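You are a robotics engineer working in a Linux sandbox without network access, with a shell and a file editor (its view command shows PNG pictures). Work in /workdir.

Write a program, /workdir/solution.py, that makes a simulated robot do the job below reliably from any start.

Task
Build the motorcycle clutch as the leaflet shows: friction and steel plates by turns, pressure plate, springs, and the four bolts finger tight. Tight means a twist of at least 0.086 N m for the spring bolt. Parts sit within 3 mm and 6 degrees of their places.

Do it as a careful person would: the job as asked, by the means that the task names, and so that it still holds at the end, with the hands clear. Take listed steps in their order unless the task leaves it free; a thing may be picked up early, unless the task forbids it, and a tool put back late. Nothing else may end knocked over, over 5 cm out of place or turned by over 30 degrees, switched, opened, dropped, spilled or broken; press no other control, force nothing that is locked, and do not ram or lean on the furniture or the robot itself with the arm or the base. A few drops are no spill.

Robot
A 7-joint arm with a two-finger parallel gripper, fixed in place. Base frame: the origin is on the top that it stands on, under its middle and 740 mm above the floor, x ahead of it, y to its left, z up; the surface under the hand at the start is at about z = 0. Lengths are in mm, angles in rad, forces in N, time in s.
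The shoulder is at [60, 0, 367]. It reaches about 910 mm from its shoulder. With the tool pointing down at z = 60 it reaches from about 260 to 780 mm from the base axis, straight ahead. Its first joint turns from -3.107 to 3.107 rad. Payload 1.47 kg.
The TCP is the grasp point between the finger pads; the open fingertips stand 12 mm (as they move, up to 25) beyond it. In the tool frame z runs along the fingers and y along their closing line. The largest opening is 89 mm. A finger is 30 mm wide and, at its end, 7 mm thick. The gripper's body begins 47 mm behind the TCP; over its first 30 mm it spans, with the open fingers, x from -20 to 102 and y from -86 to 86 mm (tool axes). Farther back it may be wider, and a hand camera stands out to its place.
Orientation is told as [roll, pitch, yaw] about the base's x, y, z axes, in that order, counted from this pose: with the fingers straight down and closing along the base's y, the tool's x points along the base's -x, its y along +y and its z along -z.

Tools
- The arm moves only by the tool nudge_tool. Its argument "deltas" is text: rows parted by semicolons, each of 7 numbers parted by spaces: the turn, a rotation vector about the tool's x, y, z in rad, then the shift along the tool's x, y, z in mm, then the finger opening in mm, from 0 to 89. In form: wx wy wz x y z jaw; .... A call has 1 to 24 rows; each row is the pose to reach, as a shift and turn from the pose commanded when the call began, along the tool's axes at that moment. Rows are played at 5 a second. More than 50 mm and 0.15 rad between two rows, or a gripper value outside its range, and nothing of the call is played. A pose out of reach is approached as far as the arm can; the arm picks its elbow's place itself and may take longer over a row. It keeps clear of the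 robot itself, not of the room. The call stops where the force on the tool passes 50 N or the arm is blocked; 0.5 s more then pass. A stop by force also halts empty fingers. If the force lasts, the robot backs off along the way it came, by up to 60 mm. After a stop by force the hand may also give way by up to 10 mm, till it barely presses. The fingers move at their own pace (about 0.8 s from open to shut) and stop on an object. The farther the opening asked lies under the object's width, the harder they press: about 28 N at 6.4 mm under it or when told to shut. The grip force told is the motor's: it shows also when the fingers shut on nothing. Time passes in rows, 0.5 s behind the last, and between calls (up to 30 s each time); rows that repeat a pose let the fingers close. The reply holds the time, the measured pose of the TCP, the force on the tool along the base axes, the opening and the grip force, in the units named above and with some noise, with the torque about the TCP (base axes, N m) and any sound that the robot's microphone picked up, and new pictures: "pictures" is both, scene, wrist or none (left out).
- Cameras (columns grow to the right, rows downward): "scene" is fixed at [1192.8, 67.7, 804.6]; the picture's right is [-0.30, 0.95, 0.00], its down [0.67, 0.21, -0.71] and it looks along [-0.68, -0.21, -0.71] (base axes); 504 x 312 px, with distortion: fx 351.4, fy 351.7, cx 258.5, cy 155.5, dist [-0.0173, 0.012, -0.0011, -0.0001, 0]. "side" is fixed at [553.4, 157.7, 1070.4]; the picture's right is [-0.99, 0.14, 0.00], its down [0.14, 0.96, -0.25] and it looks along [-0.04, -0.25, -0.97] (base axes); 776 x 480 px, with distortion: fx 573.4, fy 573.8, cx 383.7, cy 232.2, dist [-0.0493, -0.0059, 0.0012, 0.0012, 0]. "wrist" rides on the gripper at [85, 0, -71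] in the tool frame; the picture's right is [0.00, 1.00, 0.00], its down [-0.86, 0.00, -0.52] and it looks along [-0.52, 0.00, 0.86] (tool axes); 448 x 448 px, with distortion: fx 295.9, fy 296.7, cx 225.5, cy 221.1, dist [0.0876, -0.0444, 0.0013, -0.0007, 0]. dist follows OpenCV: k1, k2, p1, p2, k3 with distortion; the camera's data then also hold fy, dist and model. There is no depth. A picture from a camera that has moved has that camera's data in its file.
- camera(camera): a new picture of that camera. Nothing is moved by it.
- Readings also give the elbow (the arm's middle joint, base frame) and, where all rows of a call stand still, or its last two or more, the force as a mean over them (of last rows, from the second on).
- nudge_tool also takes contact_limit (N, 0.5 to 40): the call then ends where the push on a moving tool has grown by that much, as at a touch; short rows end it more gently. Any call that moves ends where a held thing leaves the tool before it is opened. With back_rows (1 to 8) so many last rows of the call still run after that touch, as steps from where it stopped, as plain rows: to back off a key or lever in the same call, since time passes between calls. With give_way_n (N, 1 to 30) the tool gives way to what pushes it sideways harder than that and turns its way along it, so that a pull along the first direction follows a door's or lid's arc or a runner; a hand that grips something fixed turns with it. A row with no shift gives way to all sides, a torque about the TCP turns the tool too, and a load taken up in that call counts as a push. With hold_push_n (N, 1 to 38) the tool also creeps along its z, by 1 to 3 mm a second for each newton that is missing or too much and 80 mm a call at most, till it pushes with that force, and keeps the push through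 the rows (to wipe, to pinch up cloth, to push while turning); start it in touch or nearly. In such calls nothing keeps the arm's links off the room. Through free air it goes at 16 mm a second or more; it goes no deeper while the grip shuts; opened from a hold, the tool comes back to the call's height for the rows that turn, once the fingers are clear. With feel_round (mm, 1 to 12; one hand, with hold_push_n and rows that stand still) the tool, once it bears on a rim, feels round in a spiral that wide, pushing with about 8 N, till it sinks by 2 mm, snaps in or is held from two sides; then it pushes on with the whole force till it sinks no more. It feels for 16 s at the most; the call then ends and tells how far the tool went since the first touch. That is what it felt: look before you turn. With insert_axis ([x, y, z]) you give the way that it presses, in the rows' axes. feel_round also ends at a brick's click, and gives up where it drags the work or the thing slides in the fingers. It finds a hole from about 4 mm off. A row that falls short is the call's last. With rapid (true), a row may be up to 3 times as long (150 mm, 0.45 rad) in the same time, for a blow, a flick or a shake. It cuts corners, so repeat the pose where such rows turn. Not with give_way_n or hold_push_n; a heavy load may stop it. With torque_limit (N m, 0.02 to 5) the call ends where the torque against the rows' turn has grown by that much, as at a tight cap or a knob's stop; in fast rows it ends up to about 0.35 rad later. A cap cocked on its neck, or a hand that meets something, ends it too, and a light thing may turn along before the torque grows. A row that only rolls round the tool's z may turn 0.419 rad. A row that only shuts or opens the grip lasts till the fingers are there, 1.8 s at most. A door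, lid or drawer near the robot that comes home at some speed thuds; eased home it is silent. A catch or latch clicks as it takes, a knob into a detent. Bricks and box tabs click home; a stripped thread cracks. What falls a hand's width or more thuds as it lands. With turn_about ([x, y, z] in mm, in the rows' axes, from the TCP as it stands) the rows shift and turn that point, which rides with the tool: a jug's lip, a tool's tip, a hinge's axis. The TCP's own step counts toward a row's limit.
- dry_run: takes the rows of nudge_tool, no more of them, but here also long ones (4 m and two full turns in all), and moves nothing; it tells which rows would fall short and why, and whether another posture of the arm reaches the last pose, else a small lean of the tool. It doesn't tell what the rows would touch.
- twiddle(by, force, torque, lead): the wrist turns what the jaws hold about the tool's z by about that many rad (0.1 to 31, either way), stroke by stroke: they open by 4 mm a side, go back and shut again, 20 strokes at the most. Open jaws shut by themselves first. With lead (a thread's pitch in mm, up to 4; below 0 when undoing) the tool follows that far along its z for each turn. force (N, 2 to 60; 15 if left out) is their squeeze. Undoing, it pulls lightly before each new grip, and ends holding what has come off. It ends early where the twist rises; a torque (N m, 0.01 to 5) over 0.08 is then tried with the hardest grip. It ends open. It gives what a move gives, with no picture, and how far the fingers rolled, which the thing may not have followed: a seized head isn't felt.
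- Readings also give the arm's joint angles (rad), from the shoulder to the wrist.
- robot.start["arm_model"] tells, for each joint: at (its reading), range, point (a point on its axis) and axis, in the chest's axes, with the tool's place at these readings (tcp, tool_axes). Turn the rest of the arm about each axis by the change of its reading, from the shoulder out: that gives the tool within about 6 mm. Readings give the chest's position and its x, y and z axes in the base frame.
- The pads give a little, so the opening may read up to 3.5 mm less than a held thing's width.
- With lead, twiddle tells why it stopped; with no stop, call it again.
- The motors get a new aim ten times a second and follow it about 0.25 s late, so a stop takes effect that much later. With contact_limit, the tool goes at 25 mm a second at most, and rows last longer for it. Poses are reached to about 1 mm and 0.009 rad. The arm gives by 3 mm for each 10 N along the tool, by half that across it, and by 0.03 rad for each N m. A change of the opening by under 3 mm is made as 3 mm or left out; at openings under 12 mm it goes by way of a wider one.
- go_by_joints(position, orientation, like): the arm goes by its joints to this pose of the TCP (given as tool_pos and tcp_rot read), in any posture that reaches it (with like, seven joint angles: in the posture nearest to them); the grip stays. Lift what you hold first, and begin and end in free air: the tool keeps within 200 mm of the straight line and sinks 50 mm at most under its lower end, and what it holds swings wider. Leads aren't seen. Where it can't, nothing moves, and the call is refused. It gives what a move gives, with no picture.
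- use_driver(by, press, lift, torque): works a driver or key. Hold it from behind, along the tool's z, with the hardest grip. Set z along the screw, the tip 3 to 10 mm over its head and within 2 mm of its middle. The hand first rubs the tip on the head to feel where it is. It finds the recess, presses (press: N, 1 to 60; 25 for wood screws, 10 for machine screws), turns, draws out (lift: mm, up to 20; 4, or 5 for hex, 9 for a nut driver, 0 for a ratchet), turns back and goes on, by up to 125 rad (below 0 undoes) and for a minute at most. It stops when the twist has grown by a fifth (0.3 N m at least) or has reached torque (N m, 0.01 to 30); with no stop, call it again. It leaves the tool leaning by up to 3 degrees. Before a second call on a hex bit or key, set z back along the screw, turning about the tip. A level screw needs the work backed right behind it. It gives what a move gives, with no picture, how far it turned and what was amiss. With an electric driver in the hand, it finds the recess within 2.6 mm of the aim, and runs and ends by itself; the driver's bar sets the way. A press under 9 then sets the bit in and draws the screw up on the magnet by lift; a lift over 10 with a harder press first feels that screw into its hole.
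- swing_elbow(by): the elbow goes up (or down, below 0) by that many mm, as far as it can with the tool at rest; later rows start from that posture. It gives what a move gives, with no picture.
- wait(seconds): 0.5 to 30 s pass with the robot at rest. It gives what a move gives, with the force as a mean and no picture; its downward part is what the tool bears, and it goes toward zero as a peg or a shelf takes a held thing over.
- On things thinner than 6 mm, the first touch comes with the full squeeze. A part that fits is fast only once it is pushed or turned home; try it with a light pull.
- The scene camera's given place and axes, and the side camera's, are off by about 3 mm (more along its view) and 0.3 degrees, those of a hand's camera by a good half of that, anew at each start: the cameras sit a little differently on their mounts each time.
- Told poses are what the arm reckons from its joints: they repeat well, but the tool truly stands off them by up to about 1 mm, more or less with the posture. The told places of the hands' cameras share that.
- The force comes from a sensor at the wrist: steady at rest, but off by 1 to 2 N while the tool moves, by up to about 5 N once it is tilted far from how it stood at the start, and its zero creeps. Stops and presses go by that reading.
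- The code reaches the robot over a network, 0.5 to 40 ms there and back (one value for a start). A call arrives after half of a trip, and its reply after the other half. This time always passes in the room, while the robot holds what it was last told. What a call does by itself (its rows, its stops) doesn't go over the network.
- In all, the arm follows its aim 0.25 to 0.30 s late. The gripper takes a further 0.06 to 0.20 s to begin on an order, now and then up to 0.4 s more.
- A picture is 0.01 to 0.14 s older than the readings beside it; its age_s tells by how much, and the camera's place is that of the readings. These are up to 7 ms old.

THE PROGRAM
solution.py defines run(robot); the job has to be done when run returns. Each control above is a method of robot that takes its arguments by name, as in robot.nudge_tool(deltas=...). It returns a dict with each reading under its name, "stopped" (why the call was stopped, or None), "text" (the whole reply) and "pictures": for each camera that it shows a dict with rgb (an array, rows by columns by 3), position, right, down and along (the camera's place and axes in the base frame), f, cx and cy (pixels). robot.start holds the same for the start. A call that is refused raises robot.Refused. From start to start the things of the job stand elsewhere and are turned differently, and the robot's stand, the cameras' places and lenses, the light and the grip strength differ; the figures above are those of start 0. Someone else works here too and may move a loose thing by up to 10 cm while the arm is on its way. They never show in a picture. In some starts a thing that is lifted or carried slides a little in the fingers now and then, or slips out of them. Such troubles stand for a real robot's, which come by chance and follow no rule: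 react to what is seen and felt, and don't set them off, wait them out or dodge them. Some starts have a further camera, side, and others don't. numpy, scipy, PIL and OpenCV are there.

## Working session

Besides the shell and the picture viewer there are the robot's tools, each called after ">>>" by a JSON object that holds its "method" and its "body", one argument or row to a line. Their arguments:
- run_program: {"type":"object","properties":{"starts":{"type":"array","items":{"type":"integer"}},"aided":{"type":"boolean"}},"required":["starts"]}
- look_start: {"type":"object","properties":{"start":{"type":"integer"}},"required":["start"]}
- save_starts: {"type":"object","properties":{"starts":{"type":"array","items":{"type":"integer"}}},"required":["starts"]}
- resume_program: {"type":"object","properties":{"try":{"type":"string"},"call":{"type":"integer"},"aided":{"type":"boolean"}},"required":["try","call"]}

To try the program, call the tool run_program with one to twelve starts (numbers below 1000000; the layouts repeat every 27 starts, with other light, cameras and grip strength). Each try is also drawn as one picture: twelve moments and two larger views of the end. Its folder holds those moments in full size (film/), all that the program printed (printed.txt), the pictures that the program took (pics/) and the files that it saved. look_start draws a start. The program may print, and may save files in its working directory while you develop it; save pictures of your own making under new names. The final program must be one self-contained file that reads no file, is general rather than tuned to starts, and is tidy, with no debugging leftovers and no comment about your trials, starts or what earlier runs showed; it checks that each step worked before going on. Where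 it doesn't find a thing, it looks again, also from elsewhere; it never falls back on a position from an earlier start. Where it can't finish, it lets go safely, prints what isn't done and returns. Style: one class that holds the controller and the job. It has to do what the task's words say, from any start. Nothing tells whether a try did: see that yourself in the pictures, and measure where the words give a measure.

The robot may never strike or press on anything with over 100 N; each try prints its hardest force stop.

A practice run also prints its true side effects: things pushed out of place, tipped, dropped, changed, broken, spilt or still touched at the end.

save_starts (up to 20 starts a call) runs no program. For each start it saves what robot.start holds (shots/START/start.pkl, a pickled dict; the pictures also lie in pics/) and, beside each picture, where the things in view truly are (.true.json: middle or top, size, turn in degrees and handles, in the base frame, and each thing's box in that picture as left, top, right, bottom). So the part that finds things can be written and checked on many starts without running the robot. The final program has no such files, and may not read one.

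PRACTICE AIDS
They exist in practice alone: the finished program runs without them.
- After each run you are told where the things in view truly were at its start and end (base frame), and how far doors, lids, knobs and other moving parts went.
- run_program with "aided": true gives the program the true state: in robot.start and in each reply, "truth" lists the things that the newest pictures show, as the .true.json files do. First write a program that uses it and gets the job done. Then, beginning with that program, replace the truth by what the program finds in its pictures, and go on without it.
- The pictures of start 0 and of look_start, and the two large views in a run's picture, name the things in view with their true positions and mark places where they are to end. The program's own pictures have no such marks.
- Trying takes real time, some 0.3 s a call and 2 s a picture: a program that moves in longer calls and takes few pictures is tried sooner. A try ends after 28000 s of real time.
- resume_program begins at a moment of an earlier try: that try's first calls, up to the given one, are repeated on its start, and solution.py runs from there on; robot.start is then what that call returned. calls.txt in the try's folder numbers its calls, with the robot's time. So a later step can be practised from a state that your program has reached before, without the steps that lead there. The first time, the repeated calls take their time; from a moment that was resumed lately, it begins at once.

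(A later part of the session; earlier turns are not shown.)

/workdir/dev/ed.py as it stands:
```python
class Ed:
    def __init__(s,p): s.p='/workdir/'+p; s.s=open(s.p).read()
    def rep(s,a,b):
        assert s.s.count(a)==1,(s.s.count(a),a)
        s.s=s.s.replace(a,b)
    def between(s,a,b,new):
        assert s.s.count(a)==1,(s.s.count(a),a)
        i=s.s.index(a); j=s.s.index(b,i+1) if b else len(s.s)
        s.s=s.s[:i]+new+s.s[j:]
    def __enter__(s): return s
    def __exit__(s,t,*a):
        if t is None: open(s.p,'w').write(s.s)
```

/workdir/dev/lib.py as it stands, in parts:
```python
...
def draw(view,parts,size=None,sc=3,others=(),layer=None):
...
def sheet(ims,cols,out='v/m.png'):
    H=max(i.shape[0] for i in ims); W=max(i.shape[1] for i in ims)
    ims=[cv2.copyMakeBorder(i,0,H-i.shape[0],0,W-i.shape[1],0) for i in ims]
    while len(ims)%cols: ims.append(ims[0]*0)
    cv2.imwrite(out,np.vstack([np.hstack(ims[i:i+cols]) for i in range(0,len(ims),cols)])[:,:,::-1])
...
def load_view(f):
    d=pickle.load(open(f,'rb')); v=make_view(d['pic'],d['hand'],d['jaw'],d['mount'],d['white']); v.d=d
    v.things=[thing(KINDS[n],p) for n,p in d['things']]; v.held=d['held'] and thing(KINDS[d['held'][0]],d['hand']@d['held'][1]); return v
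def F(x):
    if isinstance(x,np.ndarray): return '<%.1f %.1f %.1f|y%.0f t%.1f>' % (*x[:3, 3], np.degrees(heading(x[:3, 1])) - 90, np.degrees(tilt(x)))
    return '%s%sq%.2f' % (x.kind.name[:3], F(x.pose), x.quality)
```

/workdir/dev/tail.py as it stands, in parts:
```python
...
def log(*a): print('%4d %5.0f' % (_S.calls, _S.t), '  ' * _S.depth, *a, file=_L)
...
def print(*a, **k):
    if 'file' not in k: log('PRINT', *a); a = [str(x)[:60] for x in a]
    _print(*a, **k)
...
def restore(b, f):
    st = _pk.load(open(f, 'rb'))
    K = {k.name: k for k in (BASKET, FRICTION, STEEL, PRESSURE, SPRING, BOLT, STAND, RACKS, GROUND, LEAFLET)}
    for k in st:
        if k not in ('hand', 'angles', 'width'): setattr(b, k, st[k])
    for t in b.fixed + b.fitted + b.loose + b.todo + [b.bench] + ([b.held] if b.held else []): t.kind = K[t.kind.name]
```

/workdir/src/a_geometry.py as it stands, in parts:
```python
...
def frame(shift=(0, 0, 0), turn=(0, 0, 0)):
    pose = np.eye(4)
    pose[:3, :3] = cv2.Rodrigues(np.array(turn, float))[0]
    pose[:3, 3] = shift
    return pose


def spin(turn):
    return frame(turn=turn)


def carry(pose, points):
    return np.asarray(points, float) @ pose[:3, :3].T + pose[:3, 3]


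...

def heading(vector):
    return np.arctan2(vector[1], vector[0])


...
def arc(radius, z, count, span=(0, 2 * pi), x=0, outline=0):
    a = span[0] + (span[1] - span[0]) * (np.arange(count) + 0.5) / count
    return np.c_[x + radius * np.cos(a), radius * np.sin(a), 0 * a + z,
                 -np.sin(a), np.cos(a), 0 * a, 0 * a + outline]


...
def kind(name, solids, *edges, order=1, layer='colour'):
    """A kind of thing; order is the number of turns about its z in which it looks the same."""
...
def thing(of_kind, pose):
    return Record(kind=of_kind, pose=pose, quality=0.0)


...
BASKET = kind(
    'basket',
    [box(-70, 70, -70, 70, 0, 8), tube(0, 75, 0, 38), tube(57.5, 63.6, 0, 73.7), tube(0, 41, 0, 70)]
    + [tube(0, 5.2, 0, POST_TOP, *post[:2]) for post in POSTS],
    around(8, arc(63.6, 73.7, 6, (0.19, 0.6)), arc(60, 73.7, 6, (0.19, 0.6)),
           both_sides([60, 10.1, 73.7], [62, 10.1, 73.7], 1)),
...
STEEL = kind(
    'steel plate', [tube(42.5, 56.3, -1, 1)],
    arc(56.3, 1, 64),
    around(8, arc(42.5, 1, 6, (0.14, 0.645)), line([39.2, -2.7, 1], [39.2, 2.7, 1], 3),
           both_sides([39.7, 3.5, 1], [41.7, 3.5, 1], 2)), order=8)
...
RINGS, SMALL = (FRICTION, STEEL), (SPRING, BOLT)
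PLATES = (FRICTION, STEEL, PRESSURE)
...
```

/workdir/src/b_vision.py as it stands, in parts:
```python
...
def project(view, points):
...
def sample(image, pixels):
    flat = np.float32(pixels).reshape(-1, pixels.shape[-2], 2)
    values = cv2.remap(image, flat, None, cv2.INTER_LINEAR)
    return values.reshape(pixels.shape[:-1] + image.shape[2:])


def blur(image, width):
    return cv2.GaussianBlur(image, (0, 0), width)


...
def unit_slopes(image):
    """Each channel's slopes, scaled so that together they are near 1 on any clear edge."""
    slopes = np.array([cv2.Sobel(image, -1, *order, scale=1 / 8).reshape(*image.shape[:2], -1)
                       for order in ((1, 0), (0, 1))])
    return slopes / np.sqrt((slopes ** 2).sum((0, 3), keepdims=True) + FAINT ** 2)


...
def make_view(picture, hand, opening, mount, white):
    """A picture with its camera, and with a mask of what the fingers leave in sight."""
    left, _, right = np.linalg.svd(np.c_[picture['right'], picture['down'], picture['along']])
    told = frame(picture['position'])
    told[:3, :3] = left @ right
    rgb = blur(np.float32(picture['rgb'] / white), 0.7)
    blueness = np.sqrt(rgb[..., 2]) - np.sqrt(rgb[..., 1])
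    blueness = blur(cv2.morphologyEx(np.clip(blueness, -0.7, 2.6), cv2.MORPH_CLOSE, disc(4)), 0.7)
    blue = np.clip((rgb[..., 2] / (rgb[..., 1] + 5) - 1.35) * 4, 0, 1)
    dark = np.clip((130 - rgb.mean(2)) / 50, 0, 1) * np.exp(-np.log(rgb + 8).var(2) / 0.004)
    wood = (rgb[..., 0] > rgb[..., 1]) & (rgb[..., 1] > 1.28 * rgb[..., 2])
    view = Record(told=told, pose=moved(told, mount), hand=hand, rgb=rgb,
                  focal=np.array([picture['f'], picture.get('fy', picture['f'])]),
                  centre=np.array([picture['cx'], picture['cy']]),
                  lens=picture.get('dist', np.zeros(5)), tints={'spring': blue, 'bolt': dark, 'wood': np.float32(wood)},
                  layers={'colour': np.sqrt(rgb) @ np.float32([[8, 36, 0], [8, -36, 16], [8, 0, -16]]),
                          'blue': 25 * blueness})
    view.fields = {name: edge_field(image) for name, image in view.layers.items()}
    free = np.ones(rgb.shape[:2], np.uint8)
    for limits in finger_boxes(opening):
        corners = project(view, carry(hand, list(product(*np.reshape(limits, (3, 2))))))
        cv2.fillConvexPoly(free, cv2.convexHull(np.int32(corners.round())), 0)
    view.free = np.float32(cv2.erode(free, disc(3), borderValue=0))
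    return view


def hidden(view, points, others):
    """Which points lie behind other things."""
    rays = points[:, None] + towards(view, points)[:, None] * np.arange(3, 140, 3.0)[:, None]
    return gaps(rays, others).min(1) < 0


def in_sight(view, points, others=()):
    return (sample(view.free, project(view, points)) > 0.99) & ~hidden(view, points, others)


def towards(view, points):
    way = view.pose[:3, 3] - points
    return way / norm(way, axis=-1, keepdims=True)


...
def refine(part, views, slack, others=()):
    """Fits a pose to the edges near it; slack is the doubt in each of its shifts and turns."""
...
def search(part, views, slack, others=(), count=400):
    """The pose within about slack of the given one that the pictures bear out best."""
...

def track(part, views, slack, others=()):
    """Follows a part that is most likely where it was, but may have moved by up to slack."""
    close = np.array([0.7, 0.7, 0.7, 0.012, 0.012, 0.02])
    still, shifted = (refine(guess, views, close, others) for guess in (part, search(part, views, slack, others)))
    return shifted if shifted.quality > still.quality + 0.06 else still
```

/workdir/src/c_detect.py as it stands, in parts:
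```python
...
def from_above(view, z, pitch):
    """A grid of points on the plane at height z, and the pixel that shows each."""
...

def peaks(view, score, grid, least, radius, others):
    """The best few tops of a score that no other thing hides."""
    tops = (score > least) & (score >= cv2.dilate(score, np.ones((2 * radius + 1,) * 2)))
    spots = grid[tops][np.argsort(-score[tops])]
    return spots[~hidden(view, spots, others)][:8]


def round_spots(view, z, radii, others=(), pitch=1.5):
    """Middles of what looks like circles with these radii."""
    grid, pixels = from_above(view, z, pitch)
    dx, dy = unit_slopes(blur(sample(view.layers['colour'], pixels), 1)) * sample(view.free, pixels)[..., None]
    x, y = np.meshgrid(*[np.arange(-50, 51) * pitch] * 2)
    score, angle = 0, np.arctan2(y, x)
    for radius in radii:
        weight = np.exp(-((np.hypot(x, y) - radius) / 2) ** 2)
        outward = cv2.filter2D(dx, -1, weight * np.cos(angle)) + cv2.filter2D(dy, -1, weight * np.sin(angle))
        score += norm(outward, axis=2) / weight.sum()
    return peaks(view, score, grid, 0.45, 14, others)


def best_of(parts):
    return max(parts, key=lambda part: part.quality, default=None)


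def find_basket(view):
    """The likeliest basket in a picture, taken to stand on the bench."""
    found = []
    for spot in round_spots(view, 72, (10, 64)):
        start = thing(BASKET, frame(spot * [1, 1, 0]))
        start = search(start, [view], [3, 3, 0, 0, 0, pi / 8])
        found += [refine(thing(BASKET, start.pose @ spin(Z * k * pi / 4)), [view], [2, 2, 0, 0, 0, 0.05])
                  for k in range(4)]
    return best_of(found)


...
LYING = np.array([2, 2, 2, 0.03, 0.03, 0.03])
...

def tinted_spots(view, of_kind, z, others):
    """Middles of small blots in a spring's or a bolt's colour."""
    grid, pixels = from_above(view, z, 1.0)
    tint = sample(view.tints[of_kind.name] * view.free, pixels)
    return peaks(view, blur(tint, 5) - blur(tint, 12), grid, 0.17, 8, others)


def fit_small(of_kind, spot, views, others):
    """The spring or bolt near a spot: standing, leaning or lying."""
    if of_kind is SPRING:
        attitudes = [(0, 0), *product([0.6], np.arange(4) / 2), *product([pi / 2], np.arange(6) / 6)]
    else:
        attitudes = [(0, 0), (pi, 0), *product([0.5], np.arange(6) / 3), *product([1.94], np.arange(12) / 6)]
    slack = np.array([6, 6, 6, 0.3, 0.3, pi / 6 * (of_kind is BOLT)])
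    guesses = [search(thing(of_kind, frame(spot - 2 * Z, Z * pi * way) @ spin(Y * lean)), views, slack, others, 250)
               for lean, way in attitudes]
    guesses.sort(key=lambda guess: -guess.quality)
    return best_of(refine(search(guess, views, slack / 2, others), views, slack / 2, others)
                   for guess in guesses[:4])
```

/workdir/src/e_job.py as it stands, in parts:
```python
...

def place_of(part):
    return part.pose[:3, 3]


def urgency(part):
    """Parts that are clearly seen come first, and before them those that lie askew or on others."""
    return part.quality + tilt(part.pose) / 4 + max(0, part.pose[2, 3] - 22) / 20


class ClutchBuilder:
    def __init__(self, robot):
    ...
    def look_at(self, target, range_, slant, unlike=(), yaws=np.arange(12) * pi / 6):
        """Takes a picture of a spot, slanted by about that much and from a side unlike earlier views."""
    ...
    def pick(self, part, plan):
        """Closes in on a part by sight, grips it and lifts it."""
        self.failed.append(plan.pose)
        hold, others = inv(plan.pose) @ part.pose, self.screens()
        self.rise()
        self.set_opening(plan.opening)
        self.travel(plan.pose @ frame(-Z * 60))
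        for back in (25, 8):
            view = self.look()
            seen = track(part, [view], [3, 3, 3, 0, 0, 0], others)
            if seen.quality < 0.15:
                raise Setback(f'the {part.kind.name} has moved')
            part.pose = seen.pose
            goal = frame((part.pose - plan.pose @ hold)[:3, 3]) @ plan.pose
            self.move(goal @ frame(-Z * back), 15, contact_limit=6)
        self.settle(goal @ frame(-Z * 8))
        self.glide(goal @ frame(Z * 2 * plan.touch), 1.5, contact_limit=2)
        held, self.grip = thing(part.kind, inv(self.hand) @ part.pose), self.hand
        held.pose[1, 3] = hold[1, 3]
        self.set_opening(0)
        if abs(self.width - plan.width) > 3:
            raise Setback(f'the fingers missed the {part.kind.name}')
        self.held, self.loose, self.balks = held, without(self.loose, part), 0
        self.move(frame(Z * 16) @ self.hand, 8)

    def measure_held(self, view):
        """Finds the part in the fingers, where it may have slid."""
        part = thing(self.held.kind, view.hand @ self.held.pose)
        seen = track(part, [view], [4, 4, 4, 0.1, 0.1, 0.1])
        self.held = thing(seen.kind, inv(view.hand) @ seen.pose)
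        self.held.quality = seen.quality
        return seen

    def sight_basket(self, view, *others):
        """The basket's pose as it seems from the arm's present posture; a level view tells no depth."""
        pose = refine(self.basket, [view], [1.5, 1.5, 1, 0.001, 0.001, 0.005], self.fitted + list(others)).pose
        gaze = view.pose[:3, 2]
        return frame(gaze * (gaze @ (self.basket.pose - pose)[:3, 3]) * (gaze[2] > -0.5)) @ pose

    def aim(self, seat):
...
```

```bash
cd /workdir; cp -r src dev/src_028; cat > /tmp/e.py <<'EOF'
exec(open('/workdir/dev/ed.py').read())
with Ed('src/a_geometry.py') as e:
    e.rep('''def heading(vector):''','''def place_of(part):
    return part.pose[:3, 3]


def leaning(lean, way):
    """A pose whose z leans by an angle towards a heading."""
    return spin(Z * way) @ spin(Y * lean)


def heading(vector):''')
with Ed('src/b_vision.py') as e:
    e.rep('''    wood = (rgb[..., 0] > rgb[..., 1]) & (rgb[..., 1] > 1.28 * rgb[..., 2])
''','''    wood = np.float32((rgb[..., 0] > rgb[..., 1]) & (rgb[..., 1] > 1.28 * rgb[..., 2]))
    warm = np.float32(rgb[..., 0] > 1.22 * rgb[..., 2])
''')
    e.rep('''lens=picture.get('dist', np.zeros(5)), tints={'spring': blue, 'bolt': dark, 'wood': np.float32(wood)},''',
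'''lens=picture.get('dist', np.zeros(5)),
                  tints={'spring': blue, 'bolt': dark, 'wood': wood, 'friction plate': warm,
                         'steel plate': 1 - warm, 'pressure plate': 1 - warm},''')
    e.between('def track(part','','''def track(part, view, slack, others=()):
    """Follows a part that is most likely where it was, but may have moved by up to slack."""
    close = np.array([0.7, 0.7, 0.7, 0.012, 0.012, 0.02])
    still, shifted = (refine(guess, [view], close, others)
                      for guess in (part, search(part, [view], slack, others)))
    found = shifted if shifted.quality > still.quality + 0.06 else still
    if part.kind in SMALL:
        found.pose = at_range_of(part.pose, found.pose, towards(view, place_of(part)))
    return found


def at_range_of(known, seen, sight):
    """A pose as seen, moved to a known one's range: one view tells little about that."""
    return frame(sight * (sight @ (known - seen)[:3, 3])) @ seen


def has_its_colour(part, views, others):
    """Whether every view that shows a part's place has the part's colour there."""
    face = arc(50, 0, 48) if part.kind in PLATES else 0.8 * part.kind.edges
    points, shares = carry(part.pose, face[:, :3]), []
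    for view in views:
        seen = in_sight(view, points, others)
        if seen.mean() > 0.15:
            shares.append(sample(view.tints[part.kind.name], project(view, points))[seen].mean())
    return min(shares, default=0) > 0.35
''')
with Ed('src/c_detect.py') as e:
    e.between('def peaks(','def best_of','''def peaks(view, score, grid, least, radius, others):
    """The cells with the best few tops of a score that no other thing hides."""
    cells = np.argwhere((score > least) & (score >= cv2.dilate(score, np.ones((2 * radius + 1,) * 2))))
    cells = cells[np.argsort(-score[tuple(cells.T)])]
    return [tuple(cell) for cell in cells[~hidden(view, grid[tuple(cells.T)], others)][:8]]


def round_spots(view, z, radii, others=(), attitudes=(frame(),), least=0.45):
    """Poses of what looks like circles with these radii, at about that height."""
    grid, pixels = from_above(view, z, 1.5)
    dx, dy = unit_slopes(blur(sample(view.layers['colour'], pixels), 1)) * sample(view.free, pixels)[..., None]
    sight = grid.mean((0, 1)) - view.pose[:3, 3]
    rays = sight + 1.5 * np.dstack(np.meshgrid(np.arange(-50, 51), np.arange(-50, 51), 0))
    scores = np.zeros((len(attitudes), *grid.shape[:2]), np.float32)
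    for score, attitude in zip(scores, attitudes):
        axis = attitude[:3, 2]
        span = norm(rays * (sight @ axis / (rays @ axis))[..., None] - sight, axis=2)
        angle = np.arctan2(*np.gradient(span))
        for radius in radii:
            weight = np.exp(-((span - radius) / 2) ** 2)
            outward = cv2.filter2D(dx, -1, weight * np.cos(angle)) + cv2.filter2D(dy, -1, weight * np.sin(angle))
            score += norm(outward, axis=2) / weight.sum()
    poses = []
    for cell in peaks(view, scores.max(0), grid, least, 14, others):
        best = scores.argmax(0)[cell]
        aside = np.cross(towards(view, grid[cell]), sight / norm(sight))
        poses.append(frame(grid[cell], aside * (best > 0)) @ attitudes[best])
    return poses


''')
    e.rep('''    for spot in round_spots(view, 72, (10, 64)):
        start = thing(BASKET, frame(spot * [1, 1, 0]))
        start = search(start, [view], [3, 3, 0, 0, 0, pi / 8])
''','''    for pose in round_spots(view, 72, (10, 64)):
        start = search(thing(BASKET, frame(-72 * Z) @ pose), [view], [3, 3, 0, 0, 0, pi / 8])
''')
    e.between('LOOSE = ','def tinted_spots','''ASKEW = [frame()] + [leaning(lean, 2 * pi * k / count) for lean, count in
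                     ((0.2, 6), (0.4, 12), (0.57, 16), (0.72, 20), (0.87, 22)) for k in range(count)]


def find_plates(views, kinds, z, others):
    """Plates that lie flat at about that height, each as the kind that fits it best."""
    found = []
    for pose in (pose for view in views for pose in round_spots(view, z, (44, 56), others)):
        if all(norm(pose[:3, 3] - place_of(part)) > 25 for part in found):
            guesses = [search(thing(of_kind, pose), views, [3, 3, 3, 0.04, 0.04, pi / of_kind.order], others)
                       for of_kind in kinds]
            found.append(best_of(refine(guess, views, LYING, others) for guess in guesses))
    return found


def fit_askew(of_kind, pose, views, others):
    """The plate near a rough pose that two views bear out best."""
    slack, sight = np.array([5, 5, 5, 0.15, 0.15, pi / of_kind.order]), towards(views[0], pose[:3, 3])
    part = best_of(search(thing(of_kind, frame(sight * step) @ pose), views, slack, others, 200)
                   for step in range(-24, 25, 8))
    return refine(search(part, views, slack * [0.6, 0.6, 0.6, 0.5, 0.5, 1], others), views, LYING, others)


''')
    e.rep('''    return peaks(view, blur(tint, 5) - blur(tint, 12), grid, 0.17, 8, others)
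''','''    return [grid[cell] for cell in peaks(view, blur(tint, 5) - blur(tint, 12), grid, 0.17, 8, others)]
''')
    e.rep('''frame(spot - 2 * Z, Z * pi * way) @ spin(Y * lean))''','''frame(spot - 2 * Z) @ leaning(lean, pi * way))''')
with Ed('src/e_job.py') as e:
    e.rep('''def place_of(part):
    return part.pose[:3, 3]


''','')
    e.rep("track(part, [view], [3, 3, 3, 0, 0, 0], others)","track(part, view, [3, 3, 3, 0, 0, 0], others)")
    e.rep("seen = track(part, [view], [4, 4, 4, 0.1, 0.1, 0.1])","seen = track(part, view, [4, 4, 4] + [0.1 * (part.kind in PLATES)] * 3)")
    e.rep('''        gaze = view.pose[:3, 2]
        return frame(gaze * (gaze @ (self.basket.pose - pose)[:3, 3]) * (gaze[2] > -0.5)) @ pose
''','''        return at_range_of(self.basket.pose, pose, view.pose[:3, 2]) if view.pose[2, 2] > -0.5 else pose
''')
EOF
python3 /tmp/e.py
cat > dev/hook.py <<'EOF'
# data: views of a fallen ring
import glob
restore(b,glob.glob('/workdir/runs/028_start47/state144.pkl')[0])
spot=np.array([460,-40,40.]); vs=[]
for k in range(4): vs.append(b.look_at(spot,360,0.3,vs))
log(str(_S.truth)[:1500])
EOF
dev/mk
```

```text
(no output)
```

>>> {"method": "resume_program", "body": {
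  "try": "028_start47",
  "call": 144,
  "aided": true
}}

```text
start 47: the program ran to its end; ended at 232 s after 9 calls; force stops 0; side effects: none; picture: runs/029_start47/film.png
truly, at the start (base frame, mm): friction plate middle [708.0, -133.0, 18.0], turned 135.0 degrees; steel plate middle [438.0, 137.0, 17.0], turned 137.0 degrees; friction plate middle [595.0, -246.0, 18.0], turned 135.0 degrees; steel plate middle [316.0, 33.0, 17.0], turned 129.0 degrees; friction plate middle [818.0, -243.0, 18.0], turned 135.0 degrees; steel plate middle [342.0, 232.0, 17.0], turned 135.0 degrees; friction plate middle [705.0, -356.0, 18.0], turned 135.0 degrees; pressure plate middle [228.0, 133.0, 18.0], turned 134.0 degrees; clutch spring middle [615.0, -37.0, 17.0], turned 128.0 degrees; clutch spring middle [589.0, -64.0, 11.0], turned 160.0 degrees; clutch spring middle [546.0, 17.0, 17.0], turned 131.0 degrees; clutch spring middle [502.0, 57.0, 17.0], turned 144.0 degrees; spring bolt middle [713.0, -6.0, 9.0], turned -49.0 degrees; spring bolt middle [600.0, 4.0, 17.0], turned -113.0 degrees; spring bolt middle [610.0, 83.0, 11.0], turned 71.0 degrees; spring bolt middle [510.0, 190.0, 11.0], turned -26.0 degrees
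truly, at the end (base frame, mm): friction plate middle [478.0, -101.0, 51.0], turned 45.0 degrees; steel plate middle [479.0, -101.0, 53.0], turned 45.0 degrees; friction plate middle [595.0, -246.0, 18.0], turned 135.0 degrees; steel plate middle [316.0, 33.0, 17.0], turned 129.0 degrees; friction plate middle [479.0, -101.0, 55.0], turned 45.0 degrees; steel plate middle [448.0, -11.0, 44.0], turned 92.0 degrees; friction plate middle [705.0, -356.0, 18.0], turned 135.0 degrees; pressure plate middle [228.0, 133.0, 18.0], turned 134.0 degrees; clutch spring middle [615.0, -37.0, 17.0], turned 128.0 degrees; clutch spring middle [589.0, -64.0, 11.0], turned 160.0 degrees; clutch spring middle [546.0, 17.0, 17.0], turned 131.0 degrees; clutch spring middle [502.0, 57.0, 17.0], turned 144.0 degrees; spring bolt middle [713.0, -6.0, 9.0], turned -49.0 degrees; spring bolt middle [600.0, 4.0, 17.0], turned -113.0 degrees; spring bolt middle [610.0, 83.0, 11.0], turned 71.0 degrees; spring bolt middle [510.0, 190.0, 11.0], turned -26.0 degrees
fitted 3 real 148
```

```bash
cd /workdir; cat runs/029_start47/log.txt | cut -c1-900; cat > dev/t22.py <<'EOF'
exec(open('/workdir/dev/lib.py').read())
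import sys
V=[load_view(f) for f in sorted(glob.glob('runs/029*/v*.pkl'))]
B=[t for t in V[0].things if t.kind is BASKET]
ims=[]
for i,v in enumerate(V):
    t=time.time(); views=[v,V[(i+1)%len(V)]]; parts=[]
    P=round_spots(v,35,(44,56),B,ASKEW,0.35); print(i,len(P),time.time()-t)
    for p in P:
        q=fit_askew(STEEL,p,views,B); print('  ',F(p),F(q),has_its_colour(q,views,B)); parts.append(q)
    print(time.time()-t)
    ims.append(draw(v,[best_of(parts)],sc=1.5,others=B))
sheet(ims,2)
EOF
python3 dev/t22.py
```

```text
   9   232  [{'name': 'friction plate', 'centre': [478.0, -101.0, 51.0], 'size': [126.0, 126.0, 3.0], 'yaw': 45.0, 'tilt': 0, 'foot_top_z': [49.0, 52.0]}, {'name': 'steel plate', 'centre': [479.0, -101.0, 53.0], 'size': [113.0, 113.0, 2.0], 'yaw': 45.0, 'tilt': 0, 'foot_top_z': [52.0, 54.0]}, {'name': 'friction plate', 'centre': [595.0, -246.0, 18.0], 'size': [126.0, 126.0, 3.0], 'yaw': 135.0, 'tilt': 0, 'foot_top_z': [16.0, 19.0]}, {'name': 'steel plate', 'centre': [316.0, 33.0, 17.0], 'size': [113.0, 113.0, 2.0], 'yaw': 129.0, 'tilt': 0, 'foot_top_z': [16.0, 18.0]}, {'name': 'friction plate', 'centre': [479.0, -101.0, 55.0], 'size': [126.0, 126.0, 3.0], 'yaw': 45.0, 'tilt': 0, 'foot_top_z': [54.0, 57.0]}, {'name': 'steel plate', 'centre': [448.0, -11.0, 44.0], 'size': [113.0, 113.0, 2.0], 'yaw': 92.0, 'tilt': 43, 'foot_top_z': [-1.0, 90.0]}, {'name': 'friction plate', 'centre': [705.0,
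0 8 15.751866102218628
   <326.4 28.9 35.0|y-184 t10.6> ste<315.8 32.7 17.0|y-186 t0.6>q0.55 True
   <444.9 -7.1 35.0|y-253 t35.8> ste<448.2 -11.2 44.7|y-261 t42.5>q0.57 True
   <593.4 -238.1 35.0|y-233 t43.7> ste<593.2 -246.0 19.7|y-235 t47.0>q0.18 False
   <251.4 106.9 35.0|y81 t43.9> ste<237.7 114.1 27.7|y78 t37.3>q0.22 False
   <560.4 13.9 35.0|y-150 t67.5> ste<554.6 14.2 57.8|y-142 t71.3>q0.25 False
   <579.9 -101.6 35.0|y-225 t69.4> ste<580.6 -112.2 9.6|y-264 t66.4>q0.10 True
   <414.9 51.4 35.0|y-147 t45.3> ste<401.6 60.8 11.3|y-174 t34.1>q0.13 False
   <555.9 52.9 35.0|y-36 t48.9> ste<559.4 54.2 29.2|y-46 t52.6>q0.07 False
18.135302543640137
1 8 15.390332221984863
   <450.6 -16.9 35.0|y-245 t46.4> ste<448.3 -11.6 44.4|y-261 t42.4>q0.53 True
   <318.6 41.6 35.0|y0 t0.0> ste<316.0 32.5 17.1|y-6 t0.1>q0.62 True
   <288.6 -201.4 35.0|y-16 t49.2> ste<289.9 -205.9 24.5|y-14 t56.5>q0.20 True
   <296.1 -250.9 35.0|y-33 t58.3> ste<298.4 -272.1 15.2|y-30 t72.4>q0.45 True
   <584.1 -226.9 35.0|y-0 t15.2> ste<583.0 -235.5 26.3|y-7 t9.3>q0.24 False
   <317.1 -228.4 35.0|y-32 t57.5> ste<308.5 -240.5 16.4|y-12 t72.3>q0.33 True
   <591.6 -81.4 35.0|y-41 t38.5> ste<608.9 -94.2 20.9|y-38 t38.9>q0.57 False
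   <648.6 -286.9 35.0|y-43 t11.2> ste<638.2 -274.7 41.6|y-29 t16.8>q0.20 False
17.517274141311646
2 8 15.799355268478394
   <313.5 22.1 35.0|y0 t0.0> ste<316.1 32.5 17.1|y-6 t0.4>q0.58 True
   <501.0 77.6 35.0|y56 t38.4> ste<512.7 95.8 19.7|y45 t39.8>q0.31 False
   <448.5 124.1 35.0|y67 t29.1> ste<466.3 142.4 17.9|y52 t39.9>q0.45 False
   <601.5 -21.4 35.0|y44 t40.3> ste<623.1 -8.9 18.2|y44 t39.6>q0.44 False
   <406.5 86.6 35.0|y63 t43.4> ste<406.9 84.3 32.9|y42 t45.9>q0.42 False
   <576.0 -213.4 35.0|y32 t55.4> ste<589.4 -220.1 33.3|y23 t56.4>q0.35 False
   <523.5 121.1 35.0|y63 t25.8> ste<535.3 134.2 12.3|y64 t37.5>q0.42 False
   <310.5 -36.4 35.0|y73 t59.3> ste<300.7 -41.8 53.5|y71 t65.2>q0.34 False
18.432007789611816
3 8 15.61349105834961
   <443.0 -16.3 35.0|y-264 t46.4> ste<448.0 -11.0 44.6|y-261 t42.4>q0.55 True
   <279.5 -200.8 35.0|y-20 t61.0> ste<269.4 -201.4 30.5|y-35 t41.6>q0.22 True
   <455.0 -308.8 35.0|y-137 t39.8> ste<447.1 -305.2 26.4|y-118 t37.2>q0.62 True
   <311.0 -127.3 35.0|y-151 t25.9> ste<299.8 -141.5 12.0|y-137 t37.1>q0.52 True
   <239.0 -314.8 35.0|y-163 t25.0> ste<225.7 -332.8 17.5|y-164 t35.0>q0.34 True
   <354.5 -175.3 35.0|y-148 t36.1> ste<349.3 -190.0 19.8|y-128 t37.3>q0.63 True
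   <330.5 40.7 35.0|y-134 t19.8> ste<315.9 32.8 16.9|y-141 t0.6>q0.51 True
   <381.5 -211.3 35.0|y-145 t37.0> ste<381.5 -228.9 21.7|y-148 t37.0>q0.62 True
17.83512783050537
```

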